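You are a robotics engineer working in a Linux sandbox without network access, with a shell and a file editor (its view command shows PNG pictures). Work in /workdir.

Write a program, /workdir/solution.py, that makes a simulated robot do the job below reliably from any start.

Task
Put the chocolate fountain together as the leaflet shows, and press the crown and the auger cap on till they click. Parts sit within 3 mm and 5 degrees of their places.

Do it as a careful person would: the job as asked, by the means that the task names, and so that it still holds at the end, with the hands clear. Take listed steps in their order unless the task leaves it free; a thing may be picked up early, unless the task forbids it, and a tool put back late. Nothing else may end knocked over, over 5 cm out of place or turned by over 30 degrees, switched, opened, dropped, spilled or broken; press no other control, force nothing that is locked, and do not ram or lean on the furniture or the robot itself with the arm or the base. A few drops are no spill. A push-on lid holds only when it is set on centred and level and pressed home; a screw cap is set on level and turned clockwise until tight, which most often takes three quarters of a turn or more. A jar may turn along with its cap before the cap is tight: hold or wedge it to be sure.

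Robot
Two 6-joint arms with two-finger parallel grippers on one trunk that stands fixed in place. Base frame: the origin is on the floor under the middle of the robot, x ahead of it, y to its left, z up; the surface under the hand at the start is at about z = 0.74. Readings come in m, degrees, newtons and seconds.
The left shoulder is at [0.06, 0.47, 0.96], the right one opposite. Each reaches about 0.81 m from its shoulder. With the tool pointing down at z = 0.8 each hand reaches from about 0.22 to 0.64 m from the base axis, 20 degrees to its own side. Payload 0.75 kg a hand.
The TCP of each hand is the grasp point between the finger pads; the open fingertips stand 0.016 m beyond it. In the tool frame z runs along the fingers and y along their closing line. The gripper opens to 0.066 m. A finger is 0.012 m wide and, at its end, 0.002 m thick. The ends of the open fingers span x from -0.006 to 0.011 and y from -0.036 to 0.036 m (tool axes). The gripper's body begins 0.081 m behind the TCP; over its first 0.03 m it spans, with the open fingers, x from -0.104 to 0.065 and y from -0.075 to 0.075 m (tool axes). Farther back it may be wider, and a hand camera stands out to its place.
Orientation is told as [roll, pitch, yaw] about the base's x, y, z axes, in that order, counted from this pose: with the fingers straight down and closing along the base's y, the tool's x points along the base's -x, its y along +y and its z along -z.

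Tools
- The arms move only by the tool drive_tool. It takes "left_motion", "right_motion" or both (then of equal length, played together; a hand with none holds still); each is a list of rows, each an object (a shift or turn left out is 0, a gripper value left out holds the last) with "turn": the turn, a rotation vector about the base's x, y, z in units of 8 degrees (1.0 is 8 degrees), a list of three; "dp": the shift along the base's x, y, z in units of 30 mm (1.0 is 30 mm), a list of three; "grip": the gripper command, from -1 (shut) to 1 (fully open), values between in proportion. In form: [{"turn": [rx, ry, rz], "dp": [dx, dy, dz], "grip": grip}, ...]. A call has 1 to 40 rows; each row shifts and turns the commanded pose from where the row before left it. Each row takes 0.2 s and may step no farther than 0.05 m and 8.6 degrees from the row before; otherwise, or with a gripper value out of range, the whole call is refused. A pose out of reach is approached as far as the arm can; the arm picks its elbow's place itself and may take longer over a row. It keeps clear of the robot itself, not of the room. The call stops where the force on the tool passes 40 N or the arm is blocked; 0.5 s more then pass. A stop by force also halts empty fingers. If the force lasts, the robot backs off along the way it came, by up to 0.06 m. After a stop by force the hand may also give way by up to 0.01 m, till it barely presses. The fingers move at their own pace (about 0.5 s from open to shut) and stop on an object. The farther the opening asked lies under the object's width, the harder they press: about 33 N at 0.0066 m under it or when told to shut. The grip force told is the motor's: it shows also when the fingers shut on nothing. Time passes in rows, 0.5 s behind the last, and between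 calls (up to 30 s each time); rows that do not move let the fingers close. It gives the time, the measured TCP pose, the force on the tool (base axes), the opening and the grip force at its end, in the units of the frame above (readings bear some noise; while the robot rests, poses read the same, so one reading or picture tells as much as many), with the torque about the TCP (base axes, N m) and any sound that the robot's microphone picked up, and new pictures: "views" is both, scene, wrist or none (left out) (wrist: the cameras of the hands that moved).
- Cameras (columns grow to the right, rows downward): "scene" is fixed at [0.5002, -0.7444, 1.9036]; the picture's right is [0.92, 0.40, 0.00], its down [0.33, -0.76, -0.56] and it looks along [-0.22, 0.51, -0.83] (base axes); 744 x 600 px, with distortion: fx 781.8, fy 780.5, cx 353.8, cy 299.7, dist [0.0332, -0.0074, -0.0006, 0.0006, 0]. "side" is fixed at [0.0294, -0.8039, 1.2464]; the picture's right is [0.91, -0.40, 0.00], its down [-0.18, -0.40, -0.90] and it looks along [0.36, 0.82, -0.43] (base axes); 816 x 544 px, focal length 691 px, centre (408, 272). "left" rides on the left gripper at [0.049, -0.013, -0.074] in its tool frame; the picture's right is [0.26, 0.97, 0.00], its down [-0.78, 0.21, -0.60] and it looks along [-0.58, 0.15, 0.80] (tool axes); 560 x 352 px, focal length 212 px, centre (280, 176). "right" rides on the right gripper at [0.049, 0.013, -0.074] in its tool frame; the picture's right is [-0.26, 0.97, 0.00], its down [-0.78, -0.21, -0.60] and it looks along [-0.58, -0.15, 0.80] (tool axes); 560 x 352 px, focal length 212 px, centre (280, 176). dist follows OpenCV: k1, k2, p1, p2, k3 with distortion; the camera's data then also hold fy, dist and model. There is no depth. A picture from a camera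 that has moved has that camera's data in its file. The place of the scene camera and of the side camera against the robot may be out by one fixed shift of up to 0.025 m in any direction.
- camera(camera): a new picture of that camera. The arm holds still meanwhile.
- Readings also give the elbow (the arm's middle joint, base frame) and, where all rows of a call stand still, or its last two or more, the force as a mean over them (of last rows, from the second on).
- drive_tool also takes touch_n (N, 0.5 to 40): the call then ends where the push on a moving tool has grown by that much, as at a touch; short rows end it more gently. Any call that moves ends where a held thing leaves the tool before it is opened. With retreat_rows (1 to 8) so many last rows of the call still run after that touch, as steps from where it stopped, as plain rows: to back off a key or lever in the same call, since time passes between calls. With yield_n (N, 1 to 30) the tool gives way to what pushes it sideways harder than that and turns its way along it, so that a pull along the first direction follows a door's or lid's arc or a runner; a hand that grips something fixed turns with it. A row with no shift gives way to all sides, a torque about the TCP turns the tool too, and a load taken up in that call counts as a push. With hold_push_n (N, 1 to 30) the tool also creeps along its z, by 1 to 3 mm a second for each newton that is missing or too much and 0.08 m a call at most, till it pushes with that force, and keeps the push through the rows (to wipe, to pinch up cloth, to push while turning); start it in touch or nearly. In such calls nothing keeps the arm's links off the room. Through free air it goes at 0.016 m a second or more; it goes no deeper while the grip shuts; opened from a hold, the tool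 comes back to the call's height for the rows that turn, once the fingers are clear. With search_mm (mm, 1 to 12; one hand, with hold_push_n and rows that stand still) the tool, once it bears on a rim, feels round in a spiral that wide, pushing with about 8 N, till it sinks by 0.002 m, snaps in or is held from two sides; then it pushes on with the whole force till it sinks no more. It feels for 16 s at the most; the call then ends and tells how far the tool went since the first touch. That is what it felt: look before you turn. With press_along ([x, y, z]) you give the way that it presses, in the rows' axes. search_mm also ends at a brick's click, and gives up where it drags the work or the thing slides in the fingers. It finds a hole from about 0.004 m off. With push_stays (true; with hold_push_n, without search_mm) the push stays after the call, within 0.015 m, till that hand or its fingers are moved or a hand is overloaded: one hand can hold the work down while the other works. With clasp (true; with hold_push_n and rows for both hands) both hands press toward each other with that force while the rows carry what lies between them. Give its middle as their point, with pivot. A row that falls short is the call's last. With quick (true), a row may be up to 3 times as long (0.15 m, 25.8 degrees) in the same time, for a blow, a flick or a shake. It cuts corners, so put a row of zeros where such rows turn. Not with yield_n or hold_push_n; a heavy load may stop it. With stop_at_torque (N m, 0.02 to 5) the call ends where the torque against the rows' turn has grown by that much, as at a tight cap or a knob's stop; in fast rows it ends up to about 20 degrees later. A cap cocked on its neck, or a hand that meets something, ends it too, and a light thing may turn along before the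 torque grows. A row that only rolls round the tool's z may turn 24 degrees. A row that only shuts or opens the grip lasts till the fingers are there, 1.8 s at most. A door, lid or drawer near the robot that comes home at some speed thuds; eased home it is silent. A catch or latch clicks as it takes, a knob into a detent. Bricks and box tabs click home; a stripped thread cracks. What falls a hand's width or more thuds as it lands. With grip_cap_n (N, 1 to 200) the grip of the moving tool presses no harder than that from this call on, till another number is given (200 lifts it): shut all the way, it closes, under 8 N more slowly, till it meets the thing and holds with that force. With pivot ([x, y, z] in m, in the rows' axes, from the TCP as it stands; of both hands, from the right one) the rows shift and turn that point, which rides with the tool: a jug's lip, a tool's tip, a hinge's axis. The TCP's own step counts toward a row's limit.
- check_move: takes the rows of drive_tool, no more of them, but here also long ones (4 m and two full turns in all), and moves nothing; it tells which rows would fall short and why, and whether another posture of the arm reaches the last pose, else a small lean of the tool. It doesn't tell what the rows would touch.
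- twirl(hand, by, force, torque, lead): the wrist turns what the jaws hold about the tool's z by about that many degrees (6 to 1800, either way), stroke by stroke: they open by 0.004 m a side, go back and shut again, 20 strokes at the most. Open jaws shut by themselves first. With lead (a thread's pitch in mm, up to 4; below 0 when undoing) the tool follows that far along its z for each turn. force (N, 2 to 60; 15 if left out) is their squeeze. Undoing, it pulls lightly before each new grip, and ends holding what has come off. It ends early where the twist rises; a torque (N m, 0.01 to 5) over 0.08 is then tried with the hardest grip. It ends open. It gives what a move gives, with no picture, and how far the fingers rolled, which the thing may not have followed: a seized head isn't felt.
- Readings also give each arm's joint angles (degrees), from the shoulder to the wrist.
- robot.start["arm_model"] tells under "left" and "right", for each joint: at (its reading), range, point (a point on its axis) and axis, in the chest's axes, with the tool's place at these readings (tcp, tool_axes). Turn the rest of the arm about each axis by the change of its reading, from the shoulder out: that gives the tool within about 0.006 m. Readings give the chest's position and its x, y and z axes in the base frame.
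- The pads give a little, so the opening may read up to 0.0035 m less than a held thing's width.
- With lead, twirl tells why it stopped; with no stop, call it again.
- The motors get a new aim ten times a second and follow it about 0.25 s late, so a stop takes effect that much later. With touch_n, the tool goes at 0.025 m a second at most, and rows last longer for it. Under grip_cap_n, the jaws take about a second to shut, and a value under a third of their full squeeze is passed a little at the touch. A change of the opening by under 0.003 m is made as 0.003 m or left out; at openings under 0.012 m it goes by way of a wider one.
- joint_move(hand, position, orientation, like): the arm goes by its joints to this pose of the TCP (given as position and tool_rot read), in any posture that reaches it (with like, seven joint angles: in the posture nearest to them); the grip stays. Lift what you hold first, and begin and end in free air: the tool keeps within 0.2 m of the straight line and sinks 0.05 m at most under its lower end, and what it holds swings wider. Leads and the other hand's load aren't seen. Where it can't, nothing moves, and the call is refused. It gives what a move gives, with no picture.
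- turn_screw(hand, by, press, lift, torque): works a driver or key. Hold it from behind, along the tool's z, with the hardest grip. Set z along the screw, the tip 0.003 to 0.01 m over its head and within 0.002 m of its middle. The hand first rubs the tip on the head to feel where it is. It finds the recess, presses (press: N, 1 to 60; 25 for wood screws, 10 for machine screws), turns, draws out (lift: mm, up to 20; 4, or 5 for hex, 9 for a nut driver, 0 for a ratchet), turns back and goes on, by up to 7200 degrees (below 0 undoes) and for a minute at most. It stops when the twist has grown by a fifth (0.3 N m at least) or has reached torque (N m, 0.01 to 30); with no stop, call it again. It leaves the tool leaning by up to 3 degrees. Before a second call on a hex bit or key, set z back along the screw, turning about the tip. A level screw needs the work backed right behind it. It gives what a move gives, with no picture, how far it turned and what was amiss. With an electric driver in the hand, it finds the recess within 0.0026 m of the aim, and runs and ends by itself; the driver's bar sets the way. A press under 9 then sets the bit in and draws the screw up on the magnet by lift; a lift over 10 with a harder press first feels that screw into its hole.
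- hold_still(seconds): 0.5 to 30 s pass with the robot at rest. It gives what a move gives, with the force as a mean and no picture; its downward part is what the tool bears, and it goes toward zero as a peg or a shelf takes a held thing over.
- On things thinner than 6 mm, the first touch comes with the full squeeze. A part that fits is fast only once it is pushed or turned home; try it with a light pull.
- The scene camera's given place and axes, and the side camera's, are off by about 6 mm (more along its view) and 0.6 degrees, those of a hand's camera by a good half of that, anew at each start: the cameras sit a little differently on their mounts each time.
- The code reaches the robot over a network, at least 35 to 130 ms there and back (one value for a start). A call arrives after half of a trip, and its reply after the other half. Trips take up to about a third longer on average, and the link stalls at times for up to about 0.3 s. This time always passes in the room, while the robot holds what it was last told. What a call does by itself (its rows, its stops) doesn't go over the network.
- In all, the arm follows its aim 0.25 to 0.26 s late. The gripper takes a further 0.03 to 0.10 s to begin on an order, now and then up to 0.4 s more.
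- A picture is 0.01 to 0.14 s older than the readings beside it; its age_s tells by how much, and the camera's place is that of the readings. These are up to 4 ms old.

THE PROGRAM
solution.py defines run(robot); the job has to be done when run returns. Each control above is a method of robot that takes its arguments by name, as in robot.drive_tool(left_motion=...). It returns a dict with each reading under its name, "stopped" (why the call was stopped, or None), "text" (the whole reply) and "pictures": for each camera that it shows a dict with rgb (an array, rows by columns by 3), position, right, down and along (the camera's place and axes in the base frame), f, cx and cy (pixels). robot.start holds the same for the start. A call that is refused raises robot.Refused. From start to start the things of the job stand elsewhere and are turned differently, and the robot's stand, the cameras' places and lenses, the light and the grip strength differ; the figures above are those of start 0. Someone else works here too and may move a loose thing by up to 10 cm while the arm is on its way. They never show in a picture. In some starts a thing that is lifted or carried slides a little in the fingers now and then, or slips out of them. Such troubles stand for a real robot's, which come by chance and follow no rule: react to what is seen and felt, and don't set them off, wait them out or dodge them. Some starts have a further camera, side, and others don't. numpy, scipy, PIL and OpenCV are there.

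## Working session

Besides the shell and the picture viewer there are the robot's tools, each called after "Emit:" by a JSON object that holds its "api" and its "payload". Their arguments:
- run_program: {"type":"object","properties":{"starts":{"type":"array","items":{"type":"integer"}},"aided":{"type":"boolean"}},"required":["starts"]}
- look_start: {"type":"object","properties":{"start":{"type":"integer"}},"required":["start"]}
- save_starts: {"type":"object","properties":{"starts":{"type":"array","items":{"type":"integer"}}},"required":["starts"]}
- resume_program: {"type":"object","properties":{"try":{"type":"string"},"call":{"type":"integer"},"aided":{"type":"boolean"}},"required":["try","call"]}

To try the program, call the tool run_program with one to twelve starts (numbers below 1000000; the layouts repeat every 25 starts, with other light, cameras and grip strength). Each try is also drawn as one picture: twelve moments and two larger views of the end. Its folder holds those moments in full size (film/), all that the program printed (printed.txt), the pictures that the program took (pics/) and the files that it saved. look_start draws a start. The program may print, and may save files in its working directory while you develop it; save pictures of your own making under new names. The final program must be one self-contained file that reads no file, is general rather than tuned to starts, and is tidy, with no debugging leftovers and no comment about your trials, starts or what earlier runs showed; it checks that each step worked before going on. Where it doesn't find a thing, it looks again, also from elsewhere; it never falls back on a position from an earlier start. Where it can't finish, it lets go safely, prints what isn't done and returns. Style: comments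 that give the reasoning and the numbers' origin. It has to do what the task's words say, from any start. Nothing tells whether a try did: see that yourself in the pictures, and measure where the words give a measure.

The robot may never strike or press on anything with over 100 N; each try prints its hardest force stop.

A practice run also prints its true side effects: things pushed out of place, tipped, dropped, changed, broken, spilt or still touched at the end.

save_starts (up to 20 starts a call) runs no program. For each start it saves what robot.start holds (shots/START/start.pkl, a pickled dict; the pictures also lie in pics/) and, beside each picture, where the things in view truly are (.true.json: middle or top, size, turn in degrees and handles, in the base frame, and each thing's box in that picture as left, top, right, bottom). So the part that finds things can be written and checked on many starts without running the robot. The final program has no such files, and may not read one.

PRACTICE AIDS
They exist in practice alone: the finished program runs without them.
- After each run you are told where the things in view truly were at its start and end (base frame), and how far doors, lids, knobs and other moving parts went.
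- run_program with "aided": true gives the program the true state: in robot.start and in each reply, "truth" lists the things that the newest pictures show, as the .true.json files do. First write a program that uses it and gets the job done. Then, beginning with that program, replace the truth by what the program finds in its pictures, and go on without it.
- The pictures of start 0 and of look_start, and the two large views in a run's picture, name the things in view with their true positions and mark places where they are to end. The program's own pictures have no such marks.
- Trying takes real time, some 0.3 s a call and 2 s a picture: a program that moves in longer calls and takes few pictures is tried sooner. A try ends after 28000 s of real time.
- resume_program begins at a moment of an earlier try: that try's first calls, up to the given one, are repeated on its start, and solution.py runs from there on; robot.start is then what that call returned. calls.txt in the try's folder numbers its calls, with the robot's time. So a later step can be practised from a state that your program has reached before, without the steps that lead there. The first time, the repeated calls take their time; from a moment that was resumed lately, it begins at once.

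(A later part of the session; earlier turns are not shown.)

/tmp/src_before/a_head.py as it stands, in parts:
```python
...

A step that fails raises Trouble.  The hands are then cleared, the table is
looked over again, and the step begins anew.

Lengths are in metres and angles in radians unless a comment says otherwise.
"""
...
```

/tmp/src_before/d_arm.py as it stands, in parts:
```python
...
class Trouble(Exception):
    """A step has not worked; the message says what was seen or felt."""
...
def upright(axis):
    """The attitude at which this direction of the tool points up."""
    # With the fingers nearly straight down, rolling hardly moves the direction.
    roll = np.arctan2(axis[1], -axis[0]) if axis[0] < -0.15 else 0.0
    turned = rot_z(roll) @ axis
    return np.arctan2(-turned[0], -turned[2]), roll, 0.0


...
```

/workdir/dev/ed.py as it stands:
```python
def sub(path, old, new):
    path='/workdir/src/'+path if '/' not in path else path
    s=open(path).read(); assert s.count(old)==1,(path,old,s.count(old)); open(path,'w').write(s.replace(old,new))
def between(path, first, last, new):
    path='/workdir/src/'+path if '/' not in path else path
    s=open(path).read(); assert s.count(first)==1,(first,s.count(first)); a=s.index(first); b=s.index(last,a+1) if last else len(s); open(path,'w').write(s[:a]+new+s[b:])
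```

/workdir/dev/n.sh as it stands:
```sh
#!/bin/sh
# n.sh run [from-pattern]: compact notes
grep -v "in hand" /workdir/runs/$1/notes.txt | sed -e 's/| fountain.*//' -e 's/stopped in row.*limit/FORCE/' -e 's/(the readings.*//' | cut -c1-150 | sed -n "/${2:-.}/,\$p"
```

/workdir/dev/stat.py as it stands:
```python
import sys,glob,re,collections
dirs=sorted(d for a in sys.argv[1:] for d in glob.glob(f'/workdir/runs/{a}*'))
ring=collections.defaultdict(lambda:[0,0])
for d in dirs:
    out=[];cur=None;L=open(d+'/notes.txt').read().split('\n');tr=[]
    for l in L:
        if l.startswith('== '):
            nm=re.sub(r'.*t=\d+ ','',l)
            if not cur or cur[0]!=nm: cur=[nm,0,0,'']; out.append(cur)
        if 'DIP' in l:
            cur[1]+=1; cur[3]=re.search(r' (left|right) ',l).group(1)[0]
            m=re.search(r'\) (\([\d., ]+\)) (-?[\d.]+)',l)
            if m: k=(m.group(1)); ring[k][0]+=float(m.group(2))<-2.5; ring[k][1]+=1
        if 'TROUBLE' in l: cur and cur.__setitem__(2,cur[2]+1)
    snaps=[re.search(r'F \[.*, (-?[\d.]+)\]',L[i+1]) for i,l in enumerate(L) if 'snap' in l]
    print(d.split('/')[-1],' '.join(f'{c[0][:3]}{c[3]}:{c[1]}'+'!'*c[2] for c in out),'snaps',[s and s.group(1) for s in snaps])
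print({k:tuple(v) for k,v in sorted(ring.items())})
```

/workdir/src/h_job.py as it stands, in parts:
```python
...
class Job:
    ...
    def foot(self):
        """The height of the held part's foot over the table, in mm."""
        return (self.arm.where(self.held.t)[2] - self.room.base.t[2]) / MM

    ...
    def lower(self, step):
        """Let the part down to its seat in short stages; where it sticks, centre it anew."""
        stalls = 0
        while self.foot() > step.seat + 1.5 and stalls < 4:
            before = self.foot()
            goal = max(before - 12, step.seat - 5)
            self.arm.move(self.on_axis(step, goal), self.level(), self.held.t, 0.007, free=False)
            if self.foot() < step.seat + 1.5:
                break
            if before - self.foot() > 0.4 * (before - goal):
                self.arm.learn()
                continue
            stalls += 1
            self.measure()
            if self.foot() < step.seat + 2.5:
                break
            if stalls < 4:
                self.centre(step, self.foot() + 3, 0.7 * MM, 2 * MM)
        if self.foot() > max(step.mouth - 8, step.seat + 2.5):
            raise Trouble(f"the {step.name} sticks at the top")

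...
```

Emit:
{"api": "run_program", "payload": {"starts": [324,319,313,309,306,320,305,317,300,304,315,318], "aided": true}}

```text
start 324: the program ran to its end; ended at 699 s after 430 calls; force stops 0; side effects: none; picture: runs/035_start324/film.png
truly, at the start (base frame, m): fountain base middle [0.385, -0.05, 0.791], turned -90.0 degrees; auger bearing middle [0.315, 0.091, 0.744], turned 144.0 degrees; fountain auger middle [0.442, 0.097, 0.829], turned -74.0 degrees; fountain tower middle [0.244, 0.248, 0.824], turned 35.0 degrees; large tier middle [0.415, -0.241, 0.755], turned -94.0 degrees; tier spacer middle [0.362, 0.241, 0.746], turned -90.0 degrees; medium tier middle [0.278, -0.392, 0.755], turned 88.0 degrees; tier spacer middle [0.308, -0.231, 0.746], turned 106.0 degrees; small tier middle [0.348, 0.328, 0.755], turned 34.0 degrees; fountain crown middle [0.404, -0.437, 0.751], turned -90.0 degrees; auger cap middle [0.277, 0.038, 0.75], turned -145.0 degrees; leaflet middle [0.591, -0.267, 0.873], turned -89.0 degrees; leaflet middle [0.576, 0.165, 0.873], turned 90.0 degrees
truly, at the end (base frame, m): fountain base middle [0.385, -0.05, 0.791], turned -90.0 degrees; auger bearing middle [0.385, -0.051, 0.822], turned 105.0 degrees; fountain auger middle [0.385, -0.05, 0.915], turned -117.0 degrees; fountain tower middle [0.386, -0.05, 0.89], turned -18.0 degrees; large tier middle [0.386, -0.051, 0.861], turned -75.0 degrees; tier spacer middle [0.386, -0.051, 0.924], turned -155.0 degrees; medium tier middle [0.386, -0.05, 0.903], turned 50.0 degrees; tier spacer middle [0.385, -0.051, 0.882], turned 114.0 degrees; small tier middle [0.386, -0.05, 0.945], turned 8.0 degrees; fountain crown middle [0.386, -0.05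, 0.975], turned -44.0 degrees; auger cap middle [0.385, -0.05, 1.002], turned -110.0 degrees; carousel post middle [0.464, -0.551, 0.819], turned -90.0 degrees; carousel spindle middle [0.464, -0.62, 0.832], turned -90.0 degrees; carousel candle middle [0.516, -0.551, 0.778], turned -90.0 degrees; carousel post middle [0.464, -0.689, 0.819], turned -90.0 degrees; carousel candle middle [0.516, -0.597, 0.778], turned -90.0 degrees

start 319: the program ran to its end; ended at 740 s after 488 calls; force stops 0; side effects: none; picture: runs/035_start319/film.png
truly, at the start (base frame, m): fountain base middle [0.36, -0.028, 0.791], turned -91.0 degrees; auger bearing middle [0.428, 0.197, 0.744], turned 93.0 degrees; fountain auger middle [0.399, 0.108, 0.829], turned -66.0 degrees; fountain tower middle [0.367, 0.242, 0.824], turned -172.0 degrees; large tier middle [0.419, -0.196, 0.755], turned -90.0 degrees; tier spacer middle [0.302, 0.11, 0.746], turned -77.0 degrees; medium tier middle [0.276, -0.298, 0.755], turned -3.0 degrees; tier spacer middle [0.317, -0.192, 0.746], turned -165.0 degrees; small tier middle [0.374, 0.357, 0.755], turned 25.0 degrees; fountain crown middle [0.436, -0.371, 0.751], turned -20.0 degrees; auger cap middle [0.239, -0.413, 0.75], turned 86.0 degrees; leaflet middle [0.597, -0.239, 0.873], turned -91.0 degrees; carousel post middle [0.464, -0.501, 0.819], turned -90.0 degrees; carousel candle middle [0.516, -0.501, 0.778], turned -90.0 degrees; leaflet middle [0.576, 0.215, 0.873], turned 90.0 degrees; carousel spindle middle [0.464, -0.57, 0.832], turned -90.0 degrees
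truly, at the end (base frame, m): fountain base middle [0.36, -0.028, 0.791], turned -91.0 degrees; fountain auger middle [0.36, -0.029, 0.915], turned -92.0 degrees; fountain tower middle [0.36, -0.028, 0.89], turned 164.0 degrees; large tier middle [0.36, -0.028, 0.861], turned -71.0 degrees; tier spacer middle [0.36, -0.028, 0.924], turned -51.0 degrees; medium tier middle [0.359, -0.028, 0.903], turned -52.0 degrees; tier spacer middle [0.359, -0.027, 0.882], turned -154.0 degrees; small tier middle [0.36, -0.028, 0.945], turned -18.0 degrees; fountain crown middle [0.36, -0.028, 0.975], turned 12.0 degrees; auger cap middle [0.36, -0.029, 1.002], turned -18.0 degrees; carousel post middle [0.464, -0.501, 0.819], turned -90.0 degrees; carousel spindle middle [0.464, -0.57, 0.832], turned -90.0 degrees; carousel candle middle [0.516, -0.501, 0.778], turned -90.0 degrees; carousel post middle [0.464, -0.639, 0.819], turned -90.0 degrees; carousel candle middle [0.516, -0.547, 0.778], turned -90.0 degrees; parts block middle [0.49, -0.57, 0.75], turned 90.0 degrees

start 313: the program ran to its end; ended at 687 s after 440 calls; force stops 0; side effects: none; picture: runs/035_start313/film.png
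truly, at the start (base frame, m): fountain base middle [0.383, -0.016, 0.791], turned -89.0 degrees; auger bearing middle [0.23, 0.118, 0.744], turned -135.0 degrees; fountain auger middle [0.399, 0.118, 0.829], turned -88.0 degrees; fountain tower middle [0.405, 0.2, 0.824], turned 122.0 degrees; large tier middle [0.429, -0.189, 0.755], turned -92.0 degrees; tier spacer middle [0.231, 0.004, 0.746], turned -165.0 degrees; medium tier middle [0.273, -0.182, 0.755], turned -170.0 degrees; tier spacer middle [0.228, -0.377, 0.746], turned 101.0 degrees; small tier middle [0.398, 0.328, 0.755], turned 43.0 degrees; fountain crown middle [0.372, -0.359, 0.751], turned 147.0 degrees; auger cap middle [0.249, -0.101, 0.75], turned -62.0 degrees; leaflet middle [0.576, 0.215, 0.873], turned 90.0 degrees; leaflet middle [0.603, -0.244, 0.873], turned -88.0 degrees
truly, at the end (base frame, m): fountain base middle [0.383, -0.016, 0.791], turned -89.0 degrees; auger bearing middle [0.383, -0.016, 0.822], turned -51.0 degrees; fountain auger middle [0.383, -0.016, 0.915], turned -142.0 degrees; fountain tower middle [0.384, -0.015, 0.89], turned 104.0 degrees; large tier middle [0.384, -0.015, 0.861], turned -75.0 degrees; tier spacer middle [0.383, -0.015, 0.924], turned 75.0 degrees; medium tier middle [0.384, -0.015, 0.903], turned 148.0 degrees; tier spacer middle [0.383, -0.015, 0.882], turned 9.0 degrees; small tier middle [0.383, -0.016, 0.945], turned 12.0 degrees; fountain crown middle [0.384, -0.015, 0.975], turned -177.0 degrees; auger cap middle [0.383, -0.016, 1.002], turned -114.0 degrees; carousel post middle [0.464, -0.501, 0.819], turned -90.0 degrees; carousel spindle middle [0.464, -0.57, 0.832], turned -90.0 degrees; carousel candle middle [0.516, -0.501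, 0.778], turned -90.0 degrees; carousel post middle [0.464, -0.639, 0.819], turned -90.0 degrees; carousel candle middle [0.516, -0.547, 0.778], turned -90.0 degrees

start 309: the program ran to its end; ended at 776 s after 518 calls; force stops 0; side effects: none; picture: runs/035_start309/film.png
truly, at the start (base frame, m): fountain base middle [0.385, -0.1, 0.791], turned -90.0 degrees; auger bearing middle [0.252, 0.028, 0.744], turned -106.0 degrees; fountain auger middle [0.344, 0.073, 0.829], turned -112.0 degrees; fountain tower middle [0.29, 0.208, 0.824], turned -98.0 degrees; large tier middle [0.394, -0.28, 0.755], turned -98.0 degrees; tier spacer middle [0.367, 0.155, 0.746], turned 85.0 degrees; medium tier middle [0.317, -0.451, 0.755], turned 177.0 degrees; tier spacer middle [0.251, -0.287, 0.746], turned -132.0 degrees; small tier middle [0.324, 0.301, 0.755], turned -19.0 degrees; fountain crown middle [0.419, -0.389, 0.751], turned 176.0 degrees; auger cap middle [0.259, -0.119, 0.75], turned 25.0 degrees; leaflet middle [0.59, -0.33, 0.873], turned -89.0 degrees; leaflet middle [0.576, 0.115, 0.873], turned 90.0 degrees; carousel post middle [0.464, -0.601, 0.819], turned -90.0 degrees; carousel candle middle [0.516, -0.601, 0.778], turned -90.0 degrees; carousel spindle middle [0.464, -0.67, 0.832], turned -90.0 degrees
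truly, at the end (base frame, m): fountain base middle [0.385, -0.1, 0.791], turned -90.0 degrees; auger bearing middle [0.386, -0.1, 0.822], turned 117.0 degrees; fountain auger middle [0.385, -0.1, 0.915], turned -121.0 degrees; fountain tower middle [0.385, -0.1, 0.89], turned -105.0 degrees; large tier middle [0.385, -0.1, 0.861], turned -80.0 degrees; tier spacer middle [0.386, -0.1, 0.882], turned 77.0 degrees; medium tier middle [0.386, -0.1, 0.903], turned -140.0 degrees; tier spacer middle [0.386, -0.099, 0.924], turned -173.0 degrees; small tier middle [0.386, -0.1, 0.945], turned 1.0 degrees; fountain crown middle [0.385, -0.1, 0.975], turned -147.0 degrees; auger cap middle [0.385, -0.1, 1.002], turned 112.0 degrees; carousel post middle [0.464, -0.601, 0.819], turned -90.0 degrees; carousel spindle middle [0.464, -0.67, 0.832], turned -90.0 degrees; leaflet middle [0.59, -0.33, 0.873], turned -89.0 degrees; carousel candle middle [0.516, -0.601, 0.778], turned -90.0 degrees
Step 3: the left hand has no free way.
Step 3: the left arm was stopped (stopped in row 4 (left hand): the held thing left the tool; the commanded pose is now the measured one).

start 306: the program ran to its end; ended at 677 s after 459 calls; force stops 0; side effects: none; picture: runs/035_start306/film.png
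truly, at the start (base frame, m): fountain base middle [0.383, -0.043, 0.791], turned -90.0 degrees; auger bearing middle [0.22, -0.059, 0.744], turned -132.0 degrees; fountain auger middle [0.404, 0.125, 0.829], turned -128.0 degrees; fountain tower middle [0.414, 0.268, 0.824], turned 62.0 degrees; large tier middle [0.427, -0.198, 0.755], turned -88.0 degrees; tier spacer middle [0.342, 0.145, 0.746], turned -100.0 degrees; medium tier middle [0.286, -0.241, 0.755], turned -73.0 degrees; tier spacer middle [0.306, -0.464, 0.746], turned 64.0 degrees; small tier middle [0.327, 0.3, 0.755], turned -6.0 degrees; fountain crown middle [0.441, -0.433, 0.751], turned -131.0 degrees; auger cap middle [0.275, -0.071, 0.75], turned 9.0 degrees; leaflet middle [0.576, 0.165, 0.873], turned 90.0 degrees; leaflet middle [0.613, -0.289, 0.873], turned -90.0 degrees; carousel post middle [0.464, -0.551, 0.819], turned -90.0 degrees
truly, at the end (base frame, m): fountain base middle [0.383, -0.043, 0.791], turned -90.0 degrees; auger bearing middle [0.383, -0.043, 0.822], turned 107.0 degrees; fountain auger middle [0.383, -0.043, 0.915], turned -154.0 degrees; fountain tower middle [0.383, -0.043, 0.89], turned 24.0 degrees; large tier middle [0.383, -0.042, 0.861], turned -79.0 degrees; tier spacer middle [0.384, -0.043, 0.882], turned -109.0 degrees; medium tier middle [0.383, -0.043, 0.903], turned -116.0 degrees; tier spacer middle [0.383, -0.042, 0.924], turned 116.0 degrees; small tier middle [0.384, -0.043, 0.945], turned -33.0 degrees; fountain crown middle [0.383, -0.043, 0.975], turned -85.0 degrees; auger cap middle [0.383, -0.043, 1.002], turned -11.0 degrees; carousel post middle [0.464, -0.551, 0.819], turned -90.0 degrees; carousel spindle middle [0.464, -0.62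, 0.832], turned -90.0 degrees; carousel candle middle [0.516, -0.551, 0.778], turned -90.0 degrees; carousel candle middle [0.516, -0.597, 0.778], turned -90.0 degrees; carousel post middle [0.464, -0.689, 0.819], turned -90.0 degrees

start 320: the program ran to its end; ended at 675 s after 414 calls; force stops 0; side effects: none; picture: runs/035_start320/film.png
truly, at the start (base frame, m): fountain base middle [0.385, 0.0, 0.791], turned -90.0 degrees; auger bearing middle [0.222, 0.058, 0.744], turned 60.0 degrees; fountain auger middle [0.366, 0.158, 0.829], turned -69.0 degrees; fountain tower middle [0.298, 0.33, 0.824], turned 36.0 degrees; large tier middle [0.412, -0.173, 0.755], turned -96.0 degrees; tier spacer middle [0.41, 0.323, 0.746], turned 91.0 degrees; medium tier middle [0.277, -0.322, 0.755], turned -105.0 degrees; tier spacer middle [0.291, -0.203, 0.746], turned -93.0 degrees; small tier middle [0.298, 0.24, 0.755], turned -90.0 degrees; fountain crown middle [0.43, -0.315, 0.751], turned -159.0 degrees; auger cap middle [0.243, -0.043, 0.75], turned -62.0 degrees; leaflet middle [0.607, -0.242, 0.873], turned -85.0 degrees; leaflet middle [0.576, 0.215, 0.873], turned 90.0 degrees; carousel post middle [0.464, -0.501, 0.819], turned -90.0 degrees; carousel candle middle [0.516, -0.501, 0.778], turned -90.0 degrees; carousel spindle middle [0.464, -0.57, 0.832], turned -90.0 degrees
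truly, at the end (base frame, m): fountain base middle [0.385, 0.0, 0.791], turned -90.0 degrees; auger bearing middle [0.386, 0.0, 0.822], turned -53.0 degrees; fountain auger middle [0.385, 0.0, 0.915], turned -74.0 degrees; fountain tower middle [0.386, -0.001, 0.89], turned -34.0 degrees; large tier middle [0.386, -0.001, 0.861], turned -81.0 degrees; tier spacer middle [0.386, -0.001, 0.882], turned 53.0 degrees; medium tier middle [0.386, 0.0, 0.903], turned -149.0 degrees; tier spacer middle [0.385, -0.001, 0.924], turned -129.0 degrees; small tier middle [0.386, -0.001, 0.945], turned -99.0 degrees; fountain crown middle [0.386, -0.001, 0.975], turned -82.0 degrees; auger cap middle [0.385, 0.0, 1.002], turned -118.0 degrees; carousel post middle [0.464, -0.501, 0.819], turned -90.0 degrees; carousel spindle middle [0.464, -0.57, 0.832], turned -90.0 degrees; carousel candle middle [0.516, -0.501, 0.778], turned -90.0 degrees; carousel post middle [0.464, -0.639, 0.819], turned -90.0 degrees; carousel candle middle [0.516, -0.547, 0.778], turned -90.0 degrees

start 305: the program ran to its end; ended at 793 s after 493 calls; force stops 0; side effects: none; picture: runs/035_start305/film.png
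truly, at the start (base frame, m): fountain base middle [0.379, -0.145, 0.791], turned -91.0 degrees; auger bearing middle [0.413, 0.025, 0.744], turned -139.0 degrees; fountain auger middle [0.323, -0.026, 0.829], turned -96.0 degrees; fountain tower middle [0.425, 0.179, 0.824], turned -175.0 degrees; large tier middle [0.386, -0.339, 0.755], turned -96.0 degrees; tier spacer middle [0.312, 0.239, 0.746], turned -29.0 degrees; medium tier middle [0.28, -0.516, 0.755], turned -7.0 degrees; tier spacer middle [0.242, -0.406, 0.746], turned -168.0 degrees; small tier middle [0.307, 0.127, 0.755], turned 154.0 degrees; fountain crown middle [0.433, -0.497, 0.751], turned -8.0 degrees; auger cap middle [0.234, -0.018, 0.75], turned 173.0 degrees; leaflet middle [0.588, -0.376, 0.873], turned -89.0 degrees; leaflet middle [0.576, 0.065, 0.873], turned 90.0 degrees; carousel post middle [0.464, -0.651, 0.819], turned -90.0 degrees
truly, at the end (base frame, m): fountain base middle [0.379, -0.145, 0.791], turned -91.0 degrees; fountain auger middle [0.38, -0.145, 0.915], turned -86.0 degrees; fountain tower middle [0.379, -0.145, 0.89], turned 160.0 degrees; large tier middle [0.379, -0.145, 0.861], turned -73.0 degrees; tier spacer middle [0.379, -0.145, 0.924], turned -21.0 degrees; medium tier middle [0.378, -0.145, 0.903], turned 123.0 degrees; tier spacer middle [0.379, -0.144, 0.882], turned 111.0 degrees; small tier middle [0.379, -0.145, 0.945], turned 131.0 degrees; fountain crown middle [0.379, -0.145, 0.975], turned 45.0 degrees; auger cap middle [0.38, -0.145, 1.002], turned 53.0 degrees; leaflet middle [0.588, -0.376, 0.873], turned -89.0 degrees; carousel post middle [0.464, -0.651, 0.819], turned -90.0 degrees; carousel spindle middle [0.464, -0.72, 0.832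], turned -90.0 degrees; carousel candle middle [0.516, -0.651, 0.778], turned -90.0 degrees

start 317: the program ran to its end; ended at 749 s after 455 calls; force stops 0; side effects: none; picture: runs/035_start317/film.png
truly, at the start (base frame, m): fountain base middle [0.362, 0.064, 0.791], turned -101.0 degrees; auger bearing middle [0.299, -0.078, 0.744], turned -160.0 degrees; fountain auger middle [0.365, 0.234, 0.829], turned -79.0 degrees; fountain tower middle [0.416, 0.383, 0.824], turned 72.0 degrees; large tier middle [0.397, -0.161, 0.755], turned -87.0 degrees; tier spacer middle [0.258, 0.246, 0.746], turned 8.0 degrees; medium tier middle [0.276, -0.332, 0.755], turned -169.0 degrees; tier spacer middle [0.253, -0.203, 0.746], turned -55.0 degrees; small tier middle [0.283, 0.322, 0.755], turned 179.0 degrees; fountain crown middle [0.393, -0.327, 0.751], turned -87.0 degrees; auger cap middle [0.428, -0.067, 0.75], turned 167.0 degrees; leaflet middle [0.576, 0.265, 0.873], turned 90.0 degrees; leaflet middle [0.602, -0.181, 0.873], turned -88.0 degrees; carousel post middle [0.464, -0.451, 0.819], turned -90.0 degrees
truly, at the end (base frame, m): fountain base middle [0.362, 0.064, 0.791], turned -101.0 degrees; fountain auger middle [0.362, 0.064, 0.915], turned -97.0 degrees; fountain tower middle [0.363, 0.064, 0.89], turned -16.0 degrees; large tier middle [0.363, 0.064, 0.861], turned -75.0 degrees; tier spacer middle [0.362, 0.064, 0.882], turned 53.0 degrees; medium tier middle [0.363, 0.063, 0.903], turned 167.0 degrees; tier spacer middle [0.362, 0.064, 0.924], turned -91.0 degrees; small tier middle [0.363, 0.064, 0.945], turned -142.0 degrees; fountain crown middle [0.363, 0.064, 0.975], turned -47.0 degrees; auger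 cap middle [0.362, 0.064, 1.002], turned -167.0 degrees; carousel post middle [0.464, -0.451, 0.819], turned -90.0 degrees; carousel spindle middle [0.464, -0.52, 0.832], turned -90.0 degrees; carousel post middle [0.464, -0.589, 0.819], turned -90.0 degrees; carousel candle middle [0.516, -0.451, 0.778], turned -90.0 degrees; carousel candle middle [0.516, -0.497, 0.778], turned -90.0 degrees; parts block middle [0.49, -0.52, 0.75], turned 90.0 degrees

start 300: the program ran to its end; ended at 687 s after 433 calls; force stops 0; side effects: none; picture: runs/035_start300/film.png
truly, at the start (base frame, m): fountain base middle [0.361, 0.009, 0.791], turned -85.0 degrees; auger bearing middle [0.425, 0.183, 0.744], turned -55.0 degrees; fountain auger middle [0.359, 0.187, 0.829], turned -58.0 degrees; fountain tower middle [0.26, 0.336, 0.824], turned -78.0 degrees; large tier middle [0.405, -0.159, 0.755], turned -95.0 degrees; tier spacer middle [0.275, 0.191, 0.746], turned -179.0 degrees; medium tier middle [0.299, -0.335, 0.755], turned 154.0 degrees; tier spacer middle [0.301, -0.122, 0.746], turned -16.0 degrees; small tier middle [0.367, 0.342, 0.755], turned -112.0 degrees; fountain crown middle [0.426, -0.359, 0.751], turned 56.0 degrees; auger cap middle [0.405, -0.273, 0.75], turned -161.0 degrees; leaflet middle [0.576, 0.215, 0.873], turned 90.0 degrees; leaflet middle [0.584, -0.21, 0.873], turned -90.0 degrees; carousel post middle [0.464, -0.501, 0.819], turned -90.0 degrees
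truly, at the end (base frame, m): fountain base middle [0.361, 0.009, 0.791], turned -85.0 degrees; fountain auger middle [0.361, 0.009, 0.915], turned -89.0 degrees; fountain tower middle [0.361, 0.009, 0.89], turned -144.0 degrees; large tier middle [0.361, 0.009, 0.861], turned -80.0 degrees; medium tier middle [0.36, 0.009, 0.903], turned 179.0 degrees; tier spacer middle [0.361, 0.01, 0.882], turned -13.0 degrees; small tier middle [0.36, 0.009, 0.945], turned -137.0 degrees; fountain crown middle [0.361, 0.009, 0.975], turned 138.0 degrees; auger cap middle [0.361, 0.009, 1.002], turned -131.0 degrees; carousel post middle [0.464, -0.501, 0.819], turned -90.0 degrees; carousel spindle middle [0.464, -0.57, 0.832], turned -90.0 degrees; carousel candle middle [0.516, -0.501, 0.778], turned -90.0 degrees; carousel post middle [0.464, -0.639, 0.819], turned -90.0 degrees; carousel candle middle [0.516, -0.547, 0.778], turned -90.0 degrees; parts block middle [0.49, -0.57, 0.75], turned 90.0 degrees; leaflet middle [0.584, -0.21, 0.873], turned -90.0 degrees

start 304: the program ran to its end; ended at 782 s after 519 calls; force stops 0; side effects: none; picture: runs/035_start304/film.png
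truly, at the start (base frame, m): fountain base middle [0.444, 0.043, 0.791], turned -88.0 degrees; auger bearing middle [0.544, 0.274, 0.744], turned -146.0 degrees; fountain auger middle [0.47, 0.159, 0.829], turned -74.0 degrees; fountain tower middle [0.462, 0.356, 0.824], turned 4.0 degrees; large tier middle [0.453, -0.115, 0.755], turned -88.0 degrees; tier spacer middle [0.345, 0.222, 0.746], turned 69.0 degrees; medium tier middle [0.386, -0.254, 0.755], turned -56.0 degrees; tier spacer middle [0.543, -0.345, 0.746], turned -120.0 degrees; small tier middle [0.458, 0.266, 0.755], turned 105.0 degrees; fountain crown middle [0.515, -0.238, 0.751], turned 89.0 degrees; auger cap middle [0.319, -0.142, 0.75], turned -177.0 degrees; leaflet middle [0.696, -0.171, 0.873], turned -87.0 degrees; carousel post middle [0.564, -0.451, 0.819], turned -90.0 degrees; leaflet middle [0.676, 0.265, 0.873], turned 90.0 degrees
truly, at the end (base frame, m): fountain base middle [0.444, 0.043, 0.791], turned -88.0 degrees; fountain auger middle [0.445, 0.043, 0.915], turned -68.0 degrees; fountain tower middle [0.445, 0.043, 0.89], turned -33.0 degrees; large tier middle [0.446, 0.043, 0.861], turned -78.0 degrees; tier spacer middle [0.446, 0.043, 0.882], turned 61.0 degrees; medium tier middle [0.445, 0.043, 0.903], turned -36.0 degrees; tier spacer middle [0.445, 0.042, 0.924], turned -53.0 degrees; small tier middle [0.445, 0.044, 0.945], turned 86.0 degrees; fountain crown middle [0.445, 0.043, 0.975], turned 119.0 degrees; auger cap middle [0.445, 0.043, 1.002], turned -177.0 degrees; carousel post middle [0.564, -0.451, 0.819], turned -90.0 degrees; carousel spindle middle [0.564, -0.52, 0.832], turned -90.0 degrees; carousel candle middle [0.616, -0.451, 0.778],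 turned -90.0 degrees

start 315: the program ran to its end; ended at 703 s after 457 calls; force stops 0; side effects: none; picture: runs/035_start315/film.png
truly, at the start (base frame, m): fountain base middle [0.432, -0.121, 0.791], turned -89.0 degrees; auger bearing middle [0.294, -0.211, 0.744], turned -34.0 degrees; fountain auger middle [0.453, 0.007, 0.829], turned -92.0 degrees; fountain tower middle [0.482, 0.108, 0.824], turned -175.0 degrees; large tier middle [0.444, -0.306, 0.755], turned -89.0 degrees; tier spacer middle [0.323, 0.009, 0.746], turned -33.0 degrees; medium tier middle [0.304, -0.382, 0.755], turned -74.0 degrees; tier spacer middle [0.379, -0.478, 0.746], turned 1.0 degrees; small tier middle [0.318, 0.205, 0.755], turned -163.0 degrees; fountain crown middle [0.455, -0.446, 0.751], turned -6.0 degrees; auger cap middle [0.31, -0.122, 0.75], turned 25.0 degrees; leaflet middle [0.641, -0.327, 0.873], turned -91.0 degrees; leaflet middle [0.626, 0.115, 0.873], turned 90.0 degrees; carousel post middle [0.514, -0.601, 0.819], turned -90.0 degrees; carousel candle middle [0.566, -0.601, 0.778], turned -90.0 degrees
truly, at the end (base frame, m): fountain base middle [0.432, -0.121, 0.791], turned -89.0 degrees; auger bearing middle [0.433, -0.121, 0.822], turned -83.0 degrees; fountain auger middle [0.432, -0.121, 0.915], turned -102.0 degrees; fountain tower middle [0.433, -0.121, 0.89], turned 166.0 degrees; large tier middle [0.433, -0.12, 0.861], turned -69.0 degrees; tier spacer middle [0.433, -0.121, 0.924], turned -34.0 degrees; medium tier middle [0.433, -0.12, 0.903], turned -51.0 degrees; tier spacer middle [0.433, -0.12, 0.882], turned 43.0 degrees; small tier middle [0.433, -0.12, 0.945], turned 154.0 degrees; fountain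 crown middle [0.433, -0.121, 0.975], turned 35.0 degrees; auger cap middle [0.432, -0.121, 1.002], turned 15.0 degrees; carousel post middle [0.514, -0.601, 0.819], turned -90.0 degrees; carousel spindle middle [0.514, -0.67, 0.832], turned -90.0 degrees; leaflet middle [0.641, -0.327, 0.873], turned -91.0 degrees

start 318: the program ran to its end; ended at 960 s after 670 calls; force stops 0; side effects: none; picture: runs/035_start318/film.png
truly, at the start (base frame, m): fountain base middle [0.485, -0.05, 0.791], turned -90.0 degrees; auger bearing middle [0.403, 0.081, 0.744], turned -173.0 degrees; fountain auger middle [0.489, 0.083, 0.829], turned -120.0 degrees; fountain tower middle [0.483, 0.338, 0.824], turned -62.0 degrees; large tier middle [0.51, -0.23, 0.755], turned -111.0 degrees; tier spacer middle [0.517, 0.221, 0.746], turned -107.0 degrees; medium tier middle [0.374, -0.278, 0.755], turned -91.0 degrees; tier spacer middle [0.424, -0.438, 0.746], turned 115.0 degrees; small tier middle [0.425, 0.191, 0.755], turned 0.0 degrees; fountain crown middle [0.508, -0.466, 0.751], turned -156.0 degrees; auger cap middle [0.312, -0.071, 0.75], turned 108.0 degrees; leaflet middle [0.676, 0.165, 0.873], turned 90.0 degrees
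truly, at the end (base frame, m): fountain base middle [0.485, -0.05, 0.791], turned -90.0 degrees; auger bearing middle [0.485, -0.05, 0.822], turned 151.0 degrees; fountain auger middle [0.485, -0.051, 0.915], turned -129.0 degrees; fountain tower middle [0.485, -0.05, 0.89], turned -99.0 degrees; large tier middle [0.485, -0.05, 0.861], turned -98.0 degrees; tier spacer middle [0.484, -0.051, 0.924], turned -118.0 degrees; medium tier middle [0.484, -0.05, 0.903], turned -77.0 degrees; tier spacer middle [0.485, -0.05, 0.882], turned 154.0 degrees; small tier middle [0.484, -0.051, 0.945], turned -14.0 degrees; fountain crown middle [0.485, -0.05, 0.975], turned -69.0 degrees; auger cap middle [0.485, -0.051, 1.002], turned 92.0 degrees; carousel post middle [0.564, -0.551, 0.819], turned -90.0 degrees; carousel spindle middle [0.564, -0.62, 0.832], turned -90.0 degrees
Step 4: the right arm was stopped (stopped in row 3 (right hand): the held thing left the tool; the commanded pose is now the measured one).
Step 9: the crown is not on its seat.
```

```bash
cd /workdir; sh dev/n.sh 035_start309 "t=.* tower" | head -48; echo; grep -A45 "t=.* tower" runs/035_start309/notes.txt | grep "in hand" | head
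```

```text
== [call 97] t=155 tower
  pick tower left 110.0 [55.0, 0.0, 0.0] room 27.2 at [288.4, 208.0, 740.0] 
  hover moved [1.2, 1.0, 1.3] 1 deg merit 0.85 True
    settle z 116 x5 [2.1, 2.0, 0.7]
    down z 111 [3.1, 1.4, 0.8] F [-3.3, 2.7, 3.4]
    lowering gap 13.199999809265137 [50.0, -1.0, 0.0]
    tight route -1000.0
  TROUBLE the left hand has no free way 0.35/48
-- recover [call 119]
  !! drive_tool stopped in row 4 (left hand): the held thing left the tool; the commanded pose is now the measured one None
  TROUBLE the left arm was stopped (stopped in row 4 (left hand): the held thing left the tool; the commanded pose is now the measured one) 0.35/48
-- recover [call 122]
  locate True 14 views 0.77/6990 base [386.7, -99.4, 739.9] [('cap', 0.83), ('tow', 0.81), ('med', 0.8), ('lar', 0.79), ('spa', 0.77), ('cro', 0.75), 
== [call 168] t=239 tower
  pick tower left 90.0 [55.0, 0.0, 0.0] room 13.6 at [287.5, 212.7, 740.0] 
  hover moved [-1.4, -0.5, 0.7] 0 deg merit 0.85 True
    settle z 95 x1 [-0.5, 0.7, 1.5]
    down z 91 [-1.3, -1.5, 0.6] F [-3.7, 1.3, 4.8]
    lowering gap 11.0 [55.0, -2.0, 0.0]
  see  [1.4, 0.4, 273.4] [0.6, -0.5] true [3.0, 0.0, 273.0] tilt 1 0.78/152 0.67/144 
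    settle z 269 x2 [1.6, 1.0, 0.2]
    settle z 226 x1 [-0.8, 1.4, -0.1]
  see  [-2.4, 0.6, 221.5] [0.8, 0.6] true [-1.0, 2.0, 220.0] tilt 1 0.84/132 0.68/160 
    settle z 224 x3 [0.1, 0.3, -0.4]
    down z 213 [0.9, -0.5, -0.5] F [1.2, -0.9, 2.3]
  DIP tower left [0, 0] -7.5
    down z 200 [0.9, 0.7, -1.6] F [0.5, -1.6, 2.2]
    down z 187 [1.1, 1.0, 0.9] F [-0.3, 0.1, 1.7]
    down z 176 [-1.2, 0.7, 0.0] F [-0.5, -1.2, 1.3]
    down z 164 [-0.7, -0.2, -0.1] F [-0.3, -0.6, 2.3]
    down z 152 [-1.2, -0.6, -0.9] F [0.7, -0.9, 1.3]
    down z 139 [-0.8, -1.1, -0.4] F [-0.4, -0.7, 2.2]
    down z 126 [-0.2, -0.6, 0.3] F [1.4, -2.1, 1.9]
    down z 115 [-0.4, 0.2, 0.5] F [2.4, -0.6, 2.6]
    down z 103 [0.2, -0.3, 0.7] F [0.4, -1.0, 2.4]
    down z 92 [-0.8, -0.6, 1.1] F [-0.2, -1.0, 2.2]
    down z 81 [-0.8, -0.6, 0.1] F [-0.4, -0.8, 2.1]
    down z 69 [0.8, -0.9, -0.1] F [1.0, -0.6, 2.0]
    down z 61 [1.9, -1.9, 5.6] F [-0.5, 1.6, 4.4]
  released
  on guide 0.78 [1.0, 0.1, 65.8] [-0.0, 0.0]
  see  [0.4, -0.5, 66.5] [-0.1, -0.1] true [0.0, -1.0, 66.0] tilt 0 0.85/132 0.82/152 
== [call 220] t=310 large tier
  pick large tier right 26.0 [48.0, 0.0, 0.0] room 29.2 at [397.4, -279.3, 740.0] 
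  hover moved [-0.2, 2.1, -0.4] 0 deg merit 0.75 True
    settle z 31 x1 [-1.4, -0.4, -1.5]
    down z 26 [-0.3, 0.6, 0.4] F [-4.3, -2.2, 3.4]
    lowering gap 10.0 [49.0, -1.0, 0.0]

  in hand [24.3, 0.1, 30.4] turn [0.3, -5.5, 0.2] 0.61 w 34.7
  in hand [-0.5, 2.0, 0.1] turn [-0.8, -0.2, 1.1] 0.82 w 34.8
  in hand [-0.1, 0.1, 0.3] turn [-0.0, -0.2, 0.0] 0.81 w 34.8
  in hand [4.0, -1.7, 2.3] turn [0.5, -0.4, -0.9] 0.85 w 34.8
  in hand [-0.6, -0.0, -0.2] turn [-0.1, 0.2, 0.1] 0.62 w 45.1
  in hand [0.2, -0.1, 0.4] turn [0.2, -0.3, -0.2] 0.70 w 45.1
  in hand [0.2, 0.0, -0.1] turn [-0.1, 0.4, 0.1] 0.67 w 45.1
```

```bash
cd /workdir; sh dev/n.sh 035_start318 "t=.* crown" | grep -v push | head -60; python dev/stat.py 035
```

```text
== [call 453] t=648 crown
  pick crown right 20.0 [40.0, 0.0, 0.0] room 31.3 at [510.2, -472.2, 740.0] 
  hover moved [1.8, 0.8, -1.5] 0 deg merit 0.80 True
    settle z 24 x1 [1.2, -1.2, -0.3]
    down z 18 [1.2, -1.0, -0.2] F [-4.4, -0.3, 3.6]
    lowering gap 27.5 [40.0, -0.0, 0.0]
  see  [-0.7, 0.1, 273.2] [0.4, -0.2] true [-1.0, -1.0, 273.0] tilt 1 0.69/252 0.80/79 
    settle z 269 x2 [-0.5, 0.5, 0.6]
    settle z 259 x1 [1.0, 1.0, 0.3]
  see  [0.8, 1.5, 259.3] [0.0, -0.2] true [0.0, 1.0, 257.0] tilt 0 0.68/253 0.81/69 
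    settle z 257 x3 [-0.0, -0.4, -0.2]
    down z 246 [0.1, 0.0, 1.0] F [-0.1, 1.9, 2.9]
  DIP crown right [0, 0] -6.0
    down z 235 [0.2, -0.4, 1.6] F [1.2, 1.4, 2.7]
    down z 225 [2.0, 0.9, 7.9] F [0.4, 1.0, 7.0]
  see  [1.6, 1.4, 232.5] [-3.8, -4.0] true [2.0, 0.0, 232.0] tilt 8 0.67/239 0.81/61 
    settle z 235 x2 [-0.1, -0.4, 0.1]
    down z 224 [2.0, 2.6, 9.6] F [1.3, 1.9, 8.5]
  see  [1.8, 1.3, 233.7] [3.5, 3.9] true [2.0, 1.0, 233.0] tilt 5 0.64/232 0.84/61 
    settle z 237 x2 [0.5, 0.2, -0.5]
    down z 224 [3.3, 1.2, 9.5] F [0.8, 0.4, 8.4]
  see  [2.3, 1.3, 233.6] [-1.5, -2.0] true [3.0, 1.0, 233.0] tilt 5 0.65/237 0.83/60 
    settle z 237 x3 [0.1, -0.1, -0.6]
    down z 224 [1.7, 2.0, 9.6] F [0.3, 1.8, 8.5]
  see  [2.6, 1.0, 234.2] [1.4, 0.9] true [3.0, 0.0, 234.0] tilt 2 0.65/234 0.81/60 
  released
  on guide 0.45 [-13.8, 14.1, 238.7] [12.6, 7.8]
  see  [-13.2, 14.3, 238.7] [12.7, 7.7] true [2.0, 1.0, 229.0] tilt 14 0.09/140 0.80/136 
  TROUBLE the crown is not on its seat 0.56/670
-- recover [call 507]
  locate True 14 views 0.66/4000 base [491.2, -53.6, 740.1] [('cap', 0.79), ('cro', 0.0)] offsets [[-2.9, 0.2, -0.3, 6.1, -4.0, 1.3], [-0.2, 0.2, -0.7
== [call 544] t=773 crown
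  pick crown right 20.0 [30.0, 0.0, -15.0] room 15.0 at [478.4, -39.9, 978.7] 
  hover moved [10.8, -15.3, -7.5] 0 deg merit 0.49 False
  pick crown right 20.0 [30.0, 0.0, 0.0] room 21.4 at [489.1, -55.1, 971.2] 
  hover moved [0.7, 0.3, -1.1] 0 deg merit 0.63 True
    settle z 256 x2 [-0.4, -0.2, 1.6]
    down z 249 [-0.2, 0.2, 0.4] F [-7.4, -7.7, -2.0]
  set down at [450.0, -240.0, 740.0]
    settle z 5 x2 [1.0, 0.5, 1.1]
    down z -1 [2.9, 2.4, 1.4] F [-2.0, -0.7, 4.0]
  pick crown right 20.0 [35.0, 0.0, -30.0] room 48.0 at [452.9, -237.6, 740.1] 
  hover moved [1.7, -0.5, 0.5] 1 deg merit 0.79 True
    settle z 27 x2 [0.5, 0.3, 0.8]
    down z 21 [-0.1, 0.4, 0.6] F [-4.4, -1.6, 2.5]
    lowering gap 27.700000762939453 [35.0, -0.0, 0.0]
  see  [-0.1, 0.5, 277.3] [-0.1, 0.3] true [-1.0, 0.0, 276.0] tilt 0 0.72/243 0.82/85 
    settle z 269 x1 [-0.7, 0.2, -1.7]
    settle z 259 x1 [-0.9, 1.0, -0.3]
  see  [-0.5, 1.1, 258.8] [0.0, -0.1] true [-2.0, 0.0, 258.0] tilt 0 0.71/243 0.81/81 
    settle z 257 x5 [0.4, 0.2, 0.7]
    down z 246 [1.0, 0.7, 1.2] F [0.9, 0.6, 3.2]
  DIP crown right [0, 0] -5.8
    down z 235 [1.0, 0.7, 2.1] F [0.2, 0.0, 3.4]
    down z 225 [0.7, 0.5, 1.7] F [1.3, 1.4, 2.9]
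  released
  on guide 0.76 [0.4, 0.2, 226.1] [0.2, 0.2]
  see  [0.4, -0.0, 225.8] [0.2, 0.2] true [-1.0, -1.0, 225.0] tilt 0 0.73/185 0.81/120 
-- press [call 599]
  see  
035_start300 beal:1 augr:1 towl:1 larr:1 spar:1 medr:1 spal:1 smal:1 cror:1 capr:1 snaps ['18.0', '22.0']
035_start304 beal:1 augl:1 towl:1 larr:1 spal:1 medr:1 spar:1 smal:1 cror:1 capr:1 snaps ['18.0', '25.0']
035_start305 bear:1 augr:1 towl:1 larr:1 spar:1 medr:1 spal:1 smar:1 cror:1 capr:1 snaps ['25.0', '16.0']
035_start306 bear:1 augl:1 towl:1 larr:1 spal:1 medr:1 spar:1 smal:1 cror:1 capr:1 snaps ['24.0', '12.0']
035_start309 bear:1 augr:1 towl:1!! larr:1 spal:1 medr:1 spar:1 smal:1 cror:1 capr:1 snaps ['19.0', '11.0']
035_start313 beal:1 augl:1 towl:1 larr:1 spar:1 medr:1 spar:1 smal:1 cror:1 capr:1 snaps ['22.0', '26.0']
035_start315 bear:1 augr:1 towl:1 larr:1 spar:1 medr:1 spar:1 smar:1 cror:1 capr:1 snaps ['25.0', '23.0']
035_start317 bear:1 augl:2 towl:1 larr:1 spal:1 medr:1 spar:1 smal:1 cror:1 capr:2 snaps ['27.0', '19.0']
035_start318 beal:2 augl:1 towl:1 larr:1! spar:1 medr:1 spal:1 smal:1 cror:2! capr:1 snaps ['20.0', '21.0']
035_start319 beal:1 augl:1 towl:1 larr:1 spar:1 medr:1 spal:1 smal:1 cror:1 capr:1 snaps ['23.0', '19.0']
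035_start320 bear:2 augl:1 towl:1 larr:1 spal:1 medr:1 spar:1 smal:1 cror:1 capr:1 snaps ['15.0', '11.0']
035_start324 beal:1 augl:1 towl:1 larr:1 spar:1 medr:1 spal:1 smal:1 cror:1 capl:1 snaps ['28.0', '27.0']
{}
```

```bash
cd /workdir; PYTHONPATH=dev python - <<'E'
from ed import *
sub('h_job.py','''        stalls = 0
        while self.foot() > step.seat + 1.5 and stalls < 4:''','''        if step.name == "crown":   # its skirt has to get round the tower, and the loose shaft will follow
            step = step._replace(guide=2)
        stalls = 0
        while self.foot() > step.seat + 1.5 and stalls < 4:''')
sub('a_head.py','''A step that fails raises Trouble.  The hands are then cleared, the table is
looked over again, and the step begins anew.
''','''A step that fails raises Trouble.  The hands are then cleared, the table is
looked over again, and the step begins anew; a long part that has fallen over
is taken as it lies and set upright.
''')
E
sh dev/build.sh; for s in 035_start3{00,04,05,06,09,13,15,17,19,20,24}; do sh dev/n.sh $s "t=.* crown" | grep -A4 "DIP crown" | grep "down z 22[0-9]" | head -1; done
```

```text
    down z 223 [1.4, 1.2, 3.8] F [-0.1, -0.8, 5.1]
    down z 223 [0.8, 0.2, 3.4] F [-1.1, -1.6, 5.0]
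    down z 223 [1.3, 0.7, 2.5] F [0.1, 0.1, 7.8]
    down z 223 [3.1, 2.8, 10.4] F [0.9, 2.2, 11.3]
    down z 222 [3.0, 2.8, 8.7] F [2.4, 2.8, 10.5]
    down z 223 [2.2, 3.7, 11.5] F [2.1, 2.3, 11.9]
    down z 223 [0.9, 0.4, 3.0] F [0.2, 1.5, 5.6]
    down z 223 [1.0, 1.6, 2.0] F [3.1, 5.7, 9.0]
    down z 222 [2.6, 3.2, 12.1] F [1.1, 1.4, 13.0]
    down z 224 [0.2, 0.2, 1.9] F [0.8, 0.0, 4.8]
    down z 224 [0.7, 0.4, 1.7] F [1.3, 1.1, 4.9]
```

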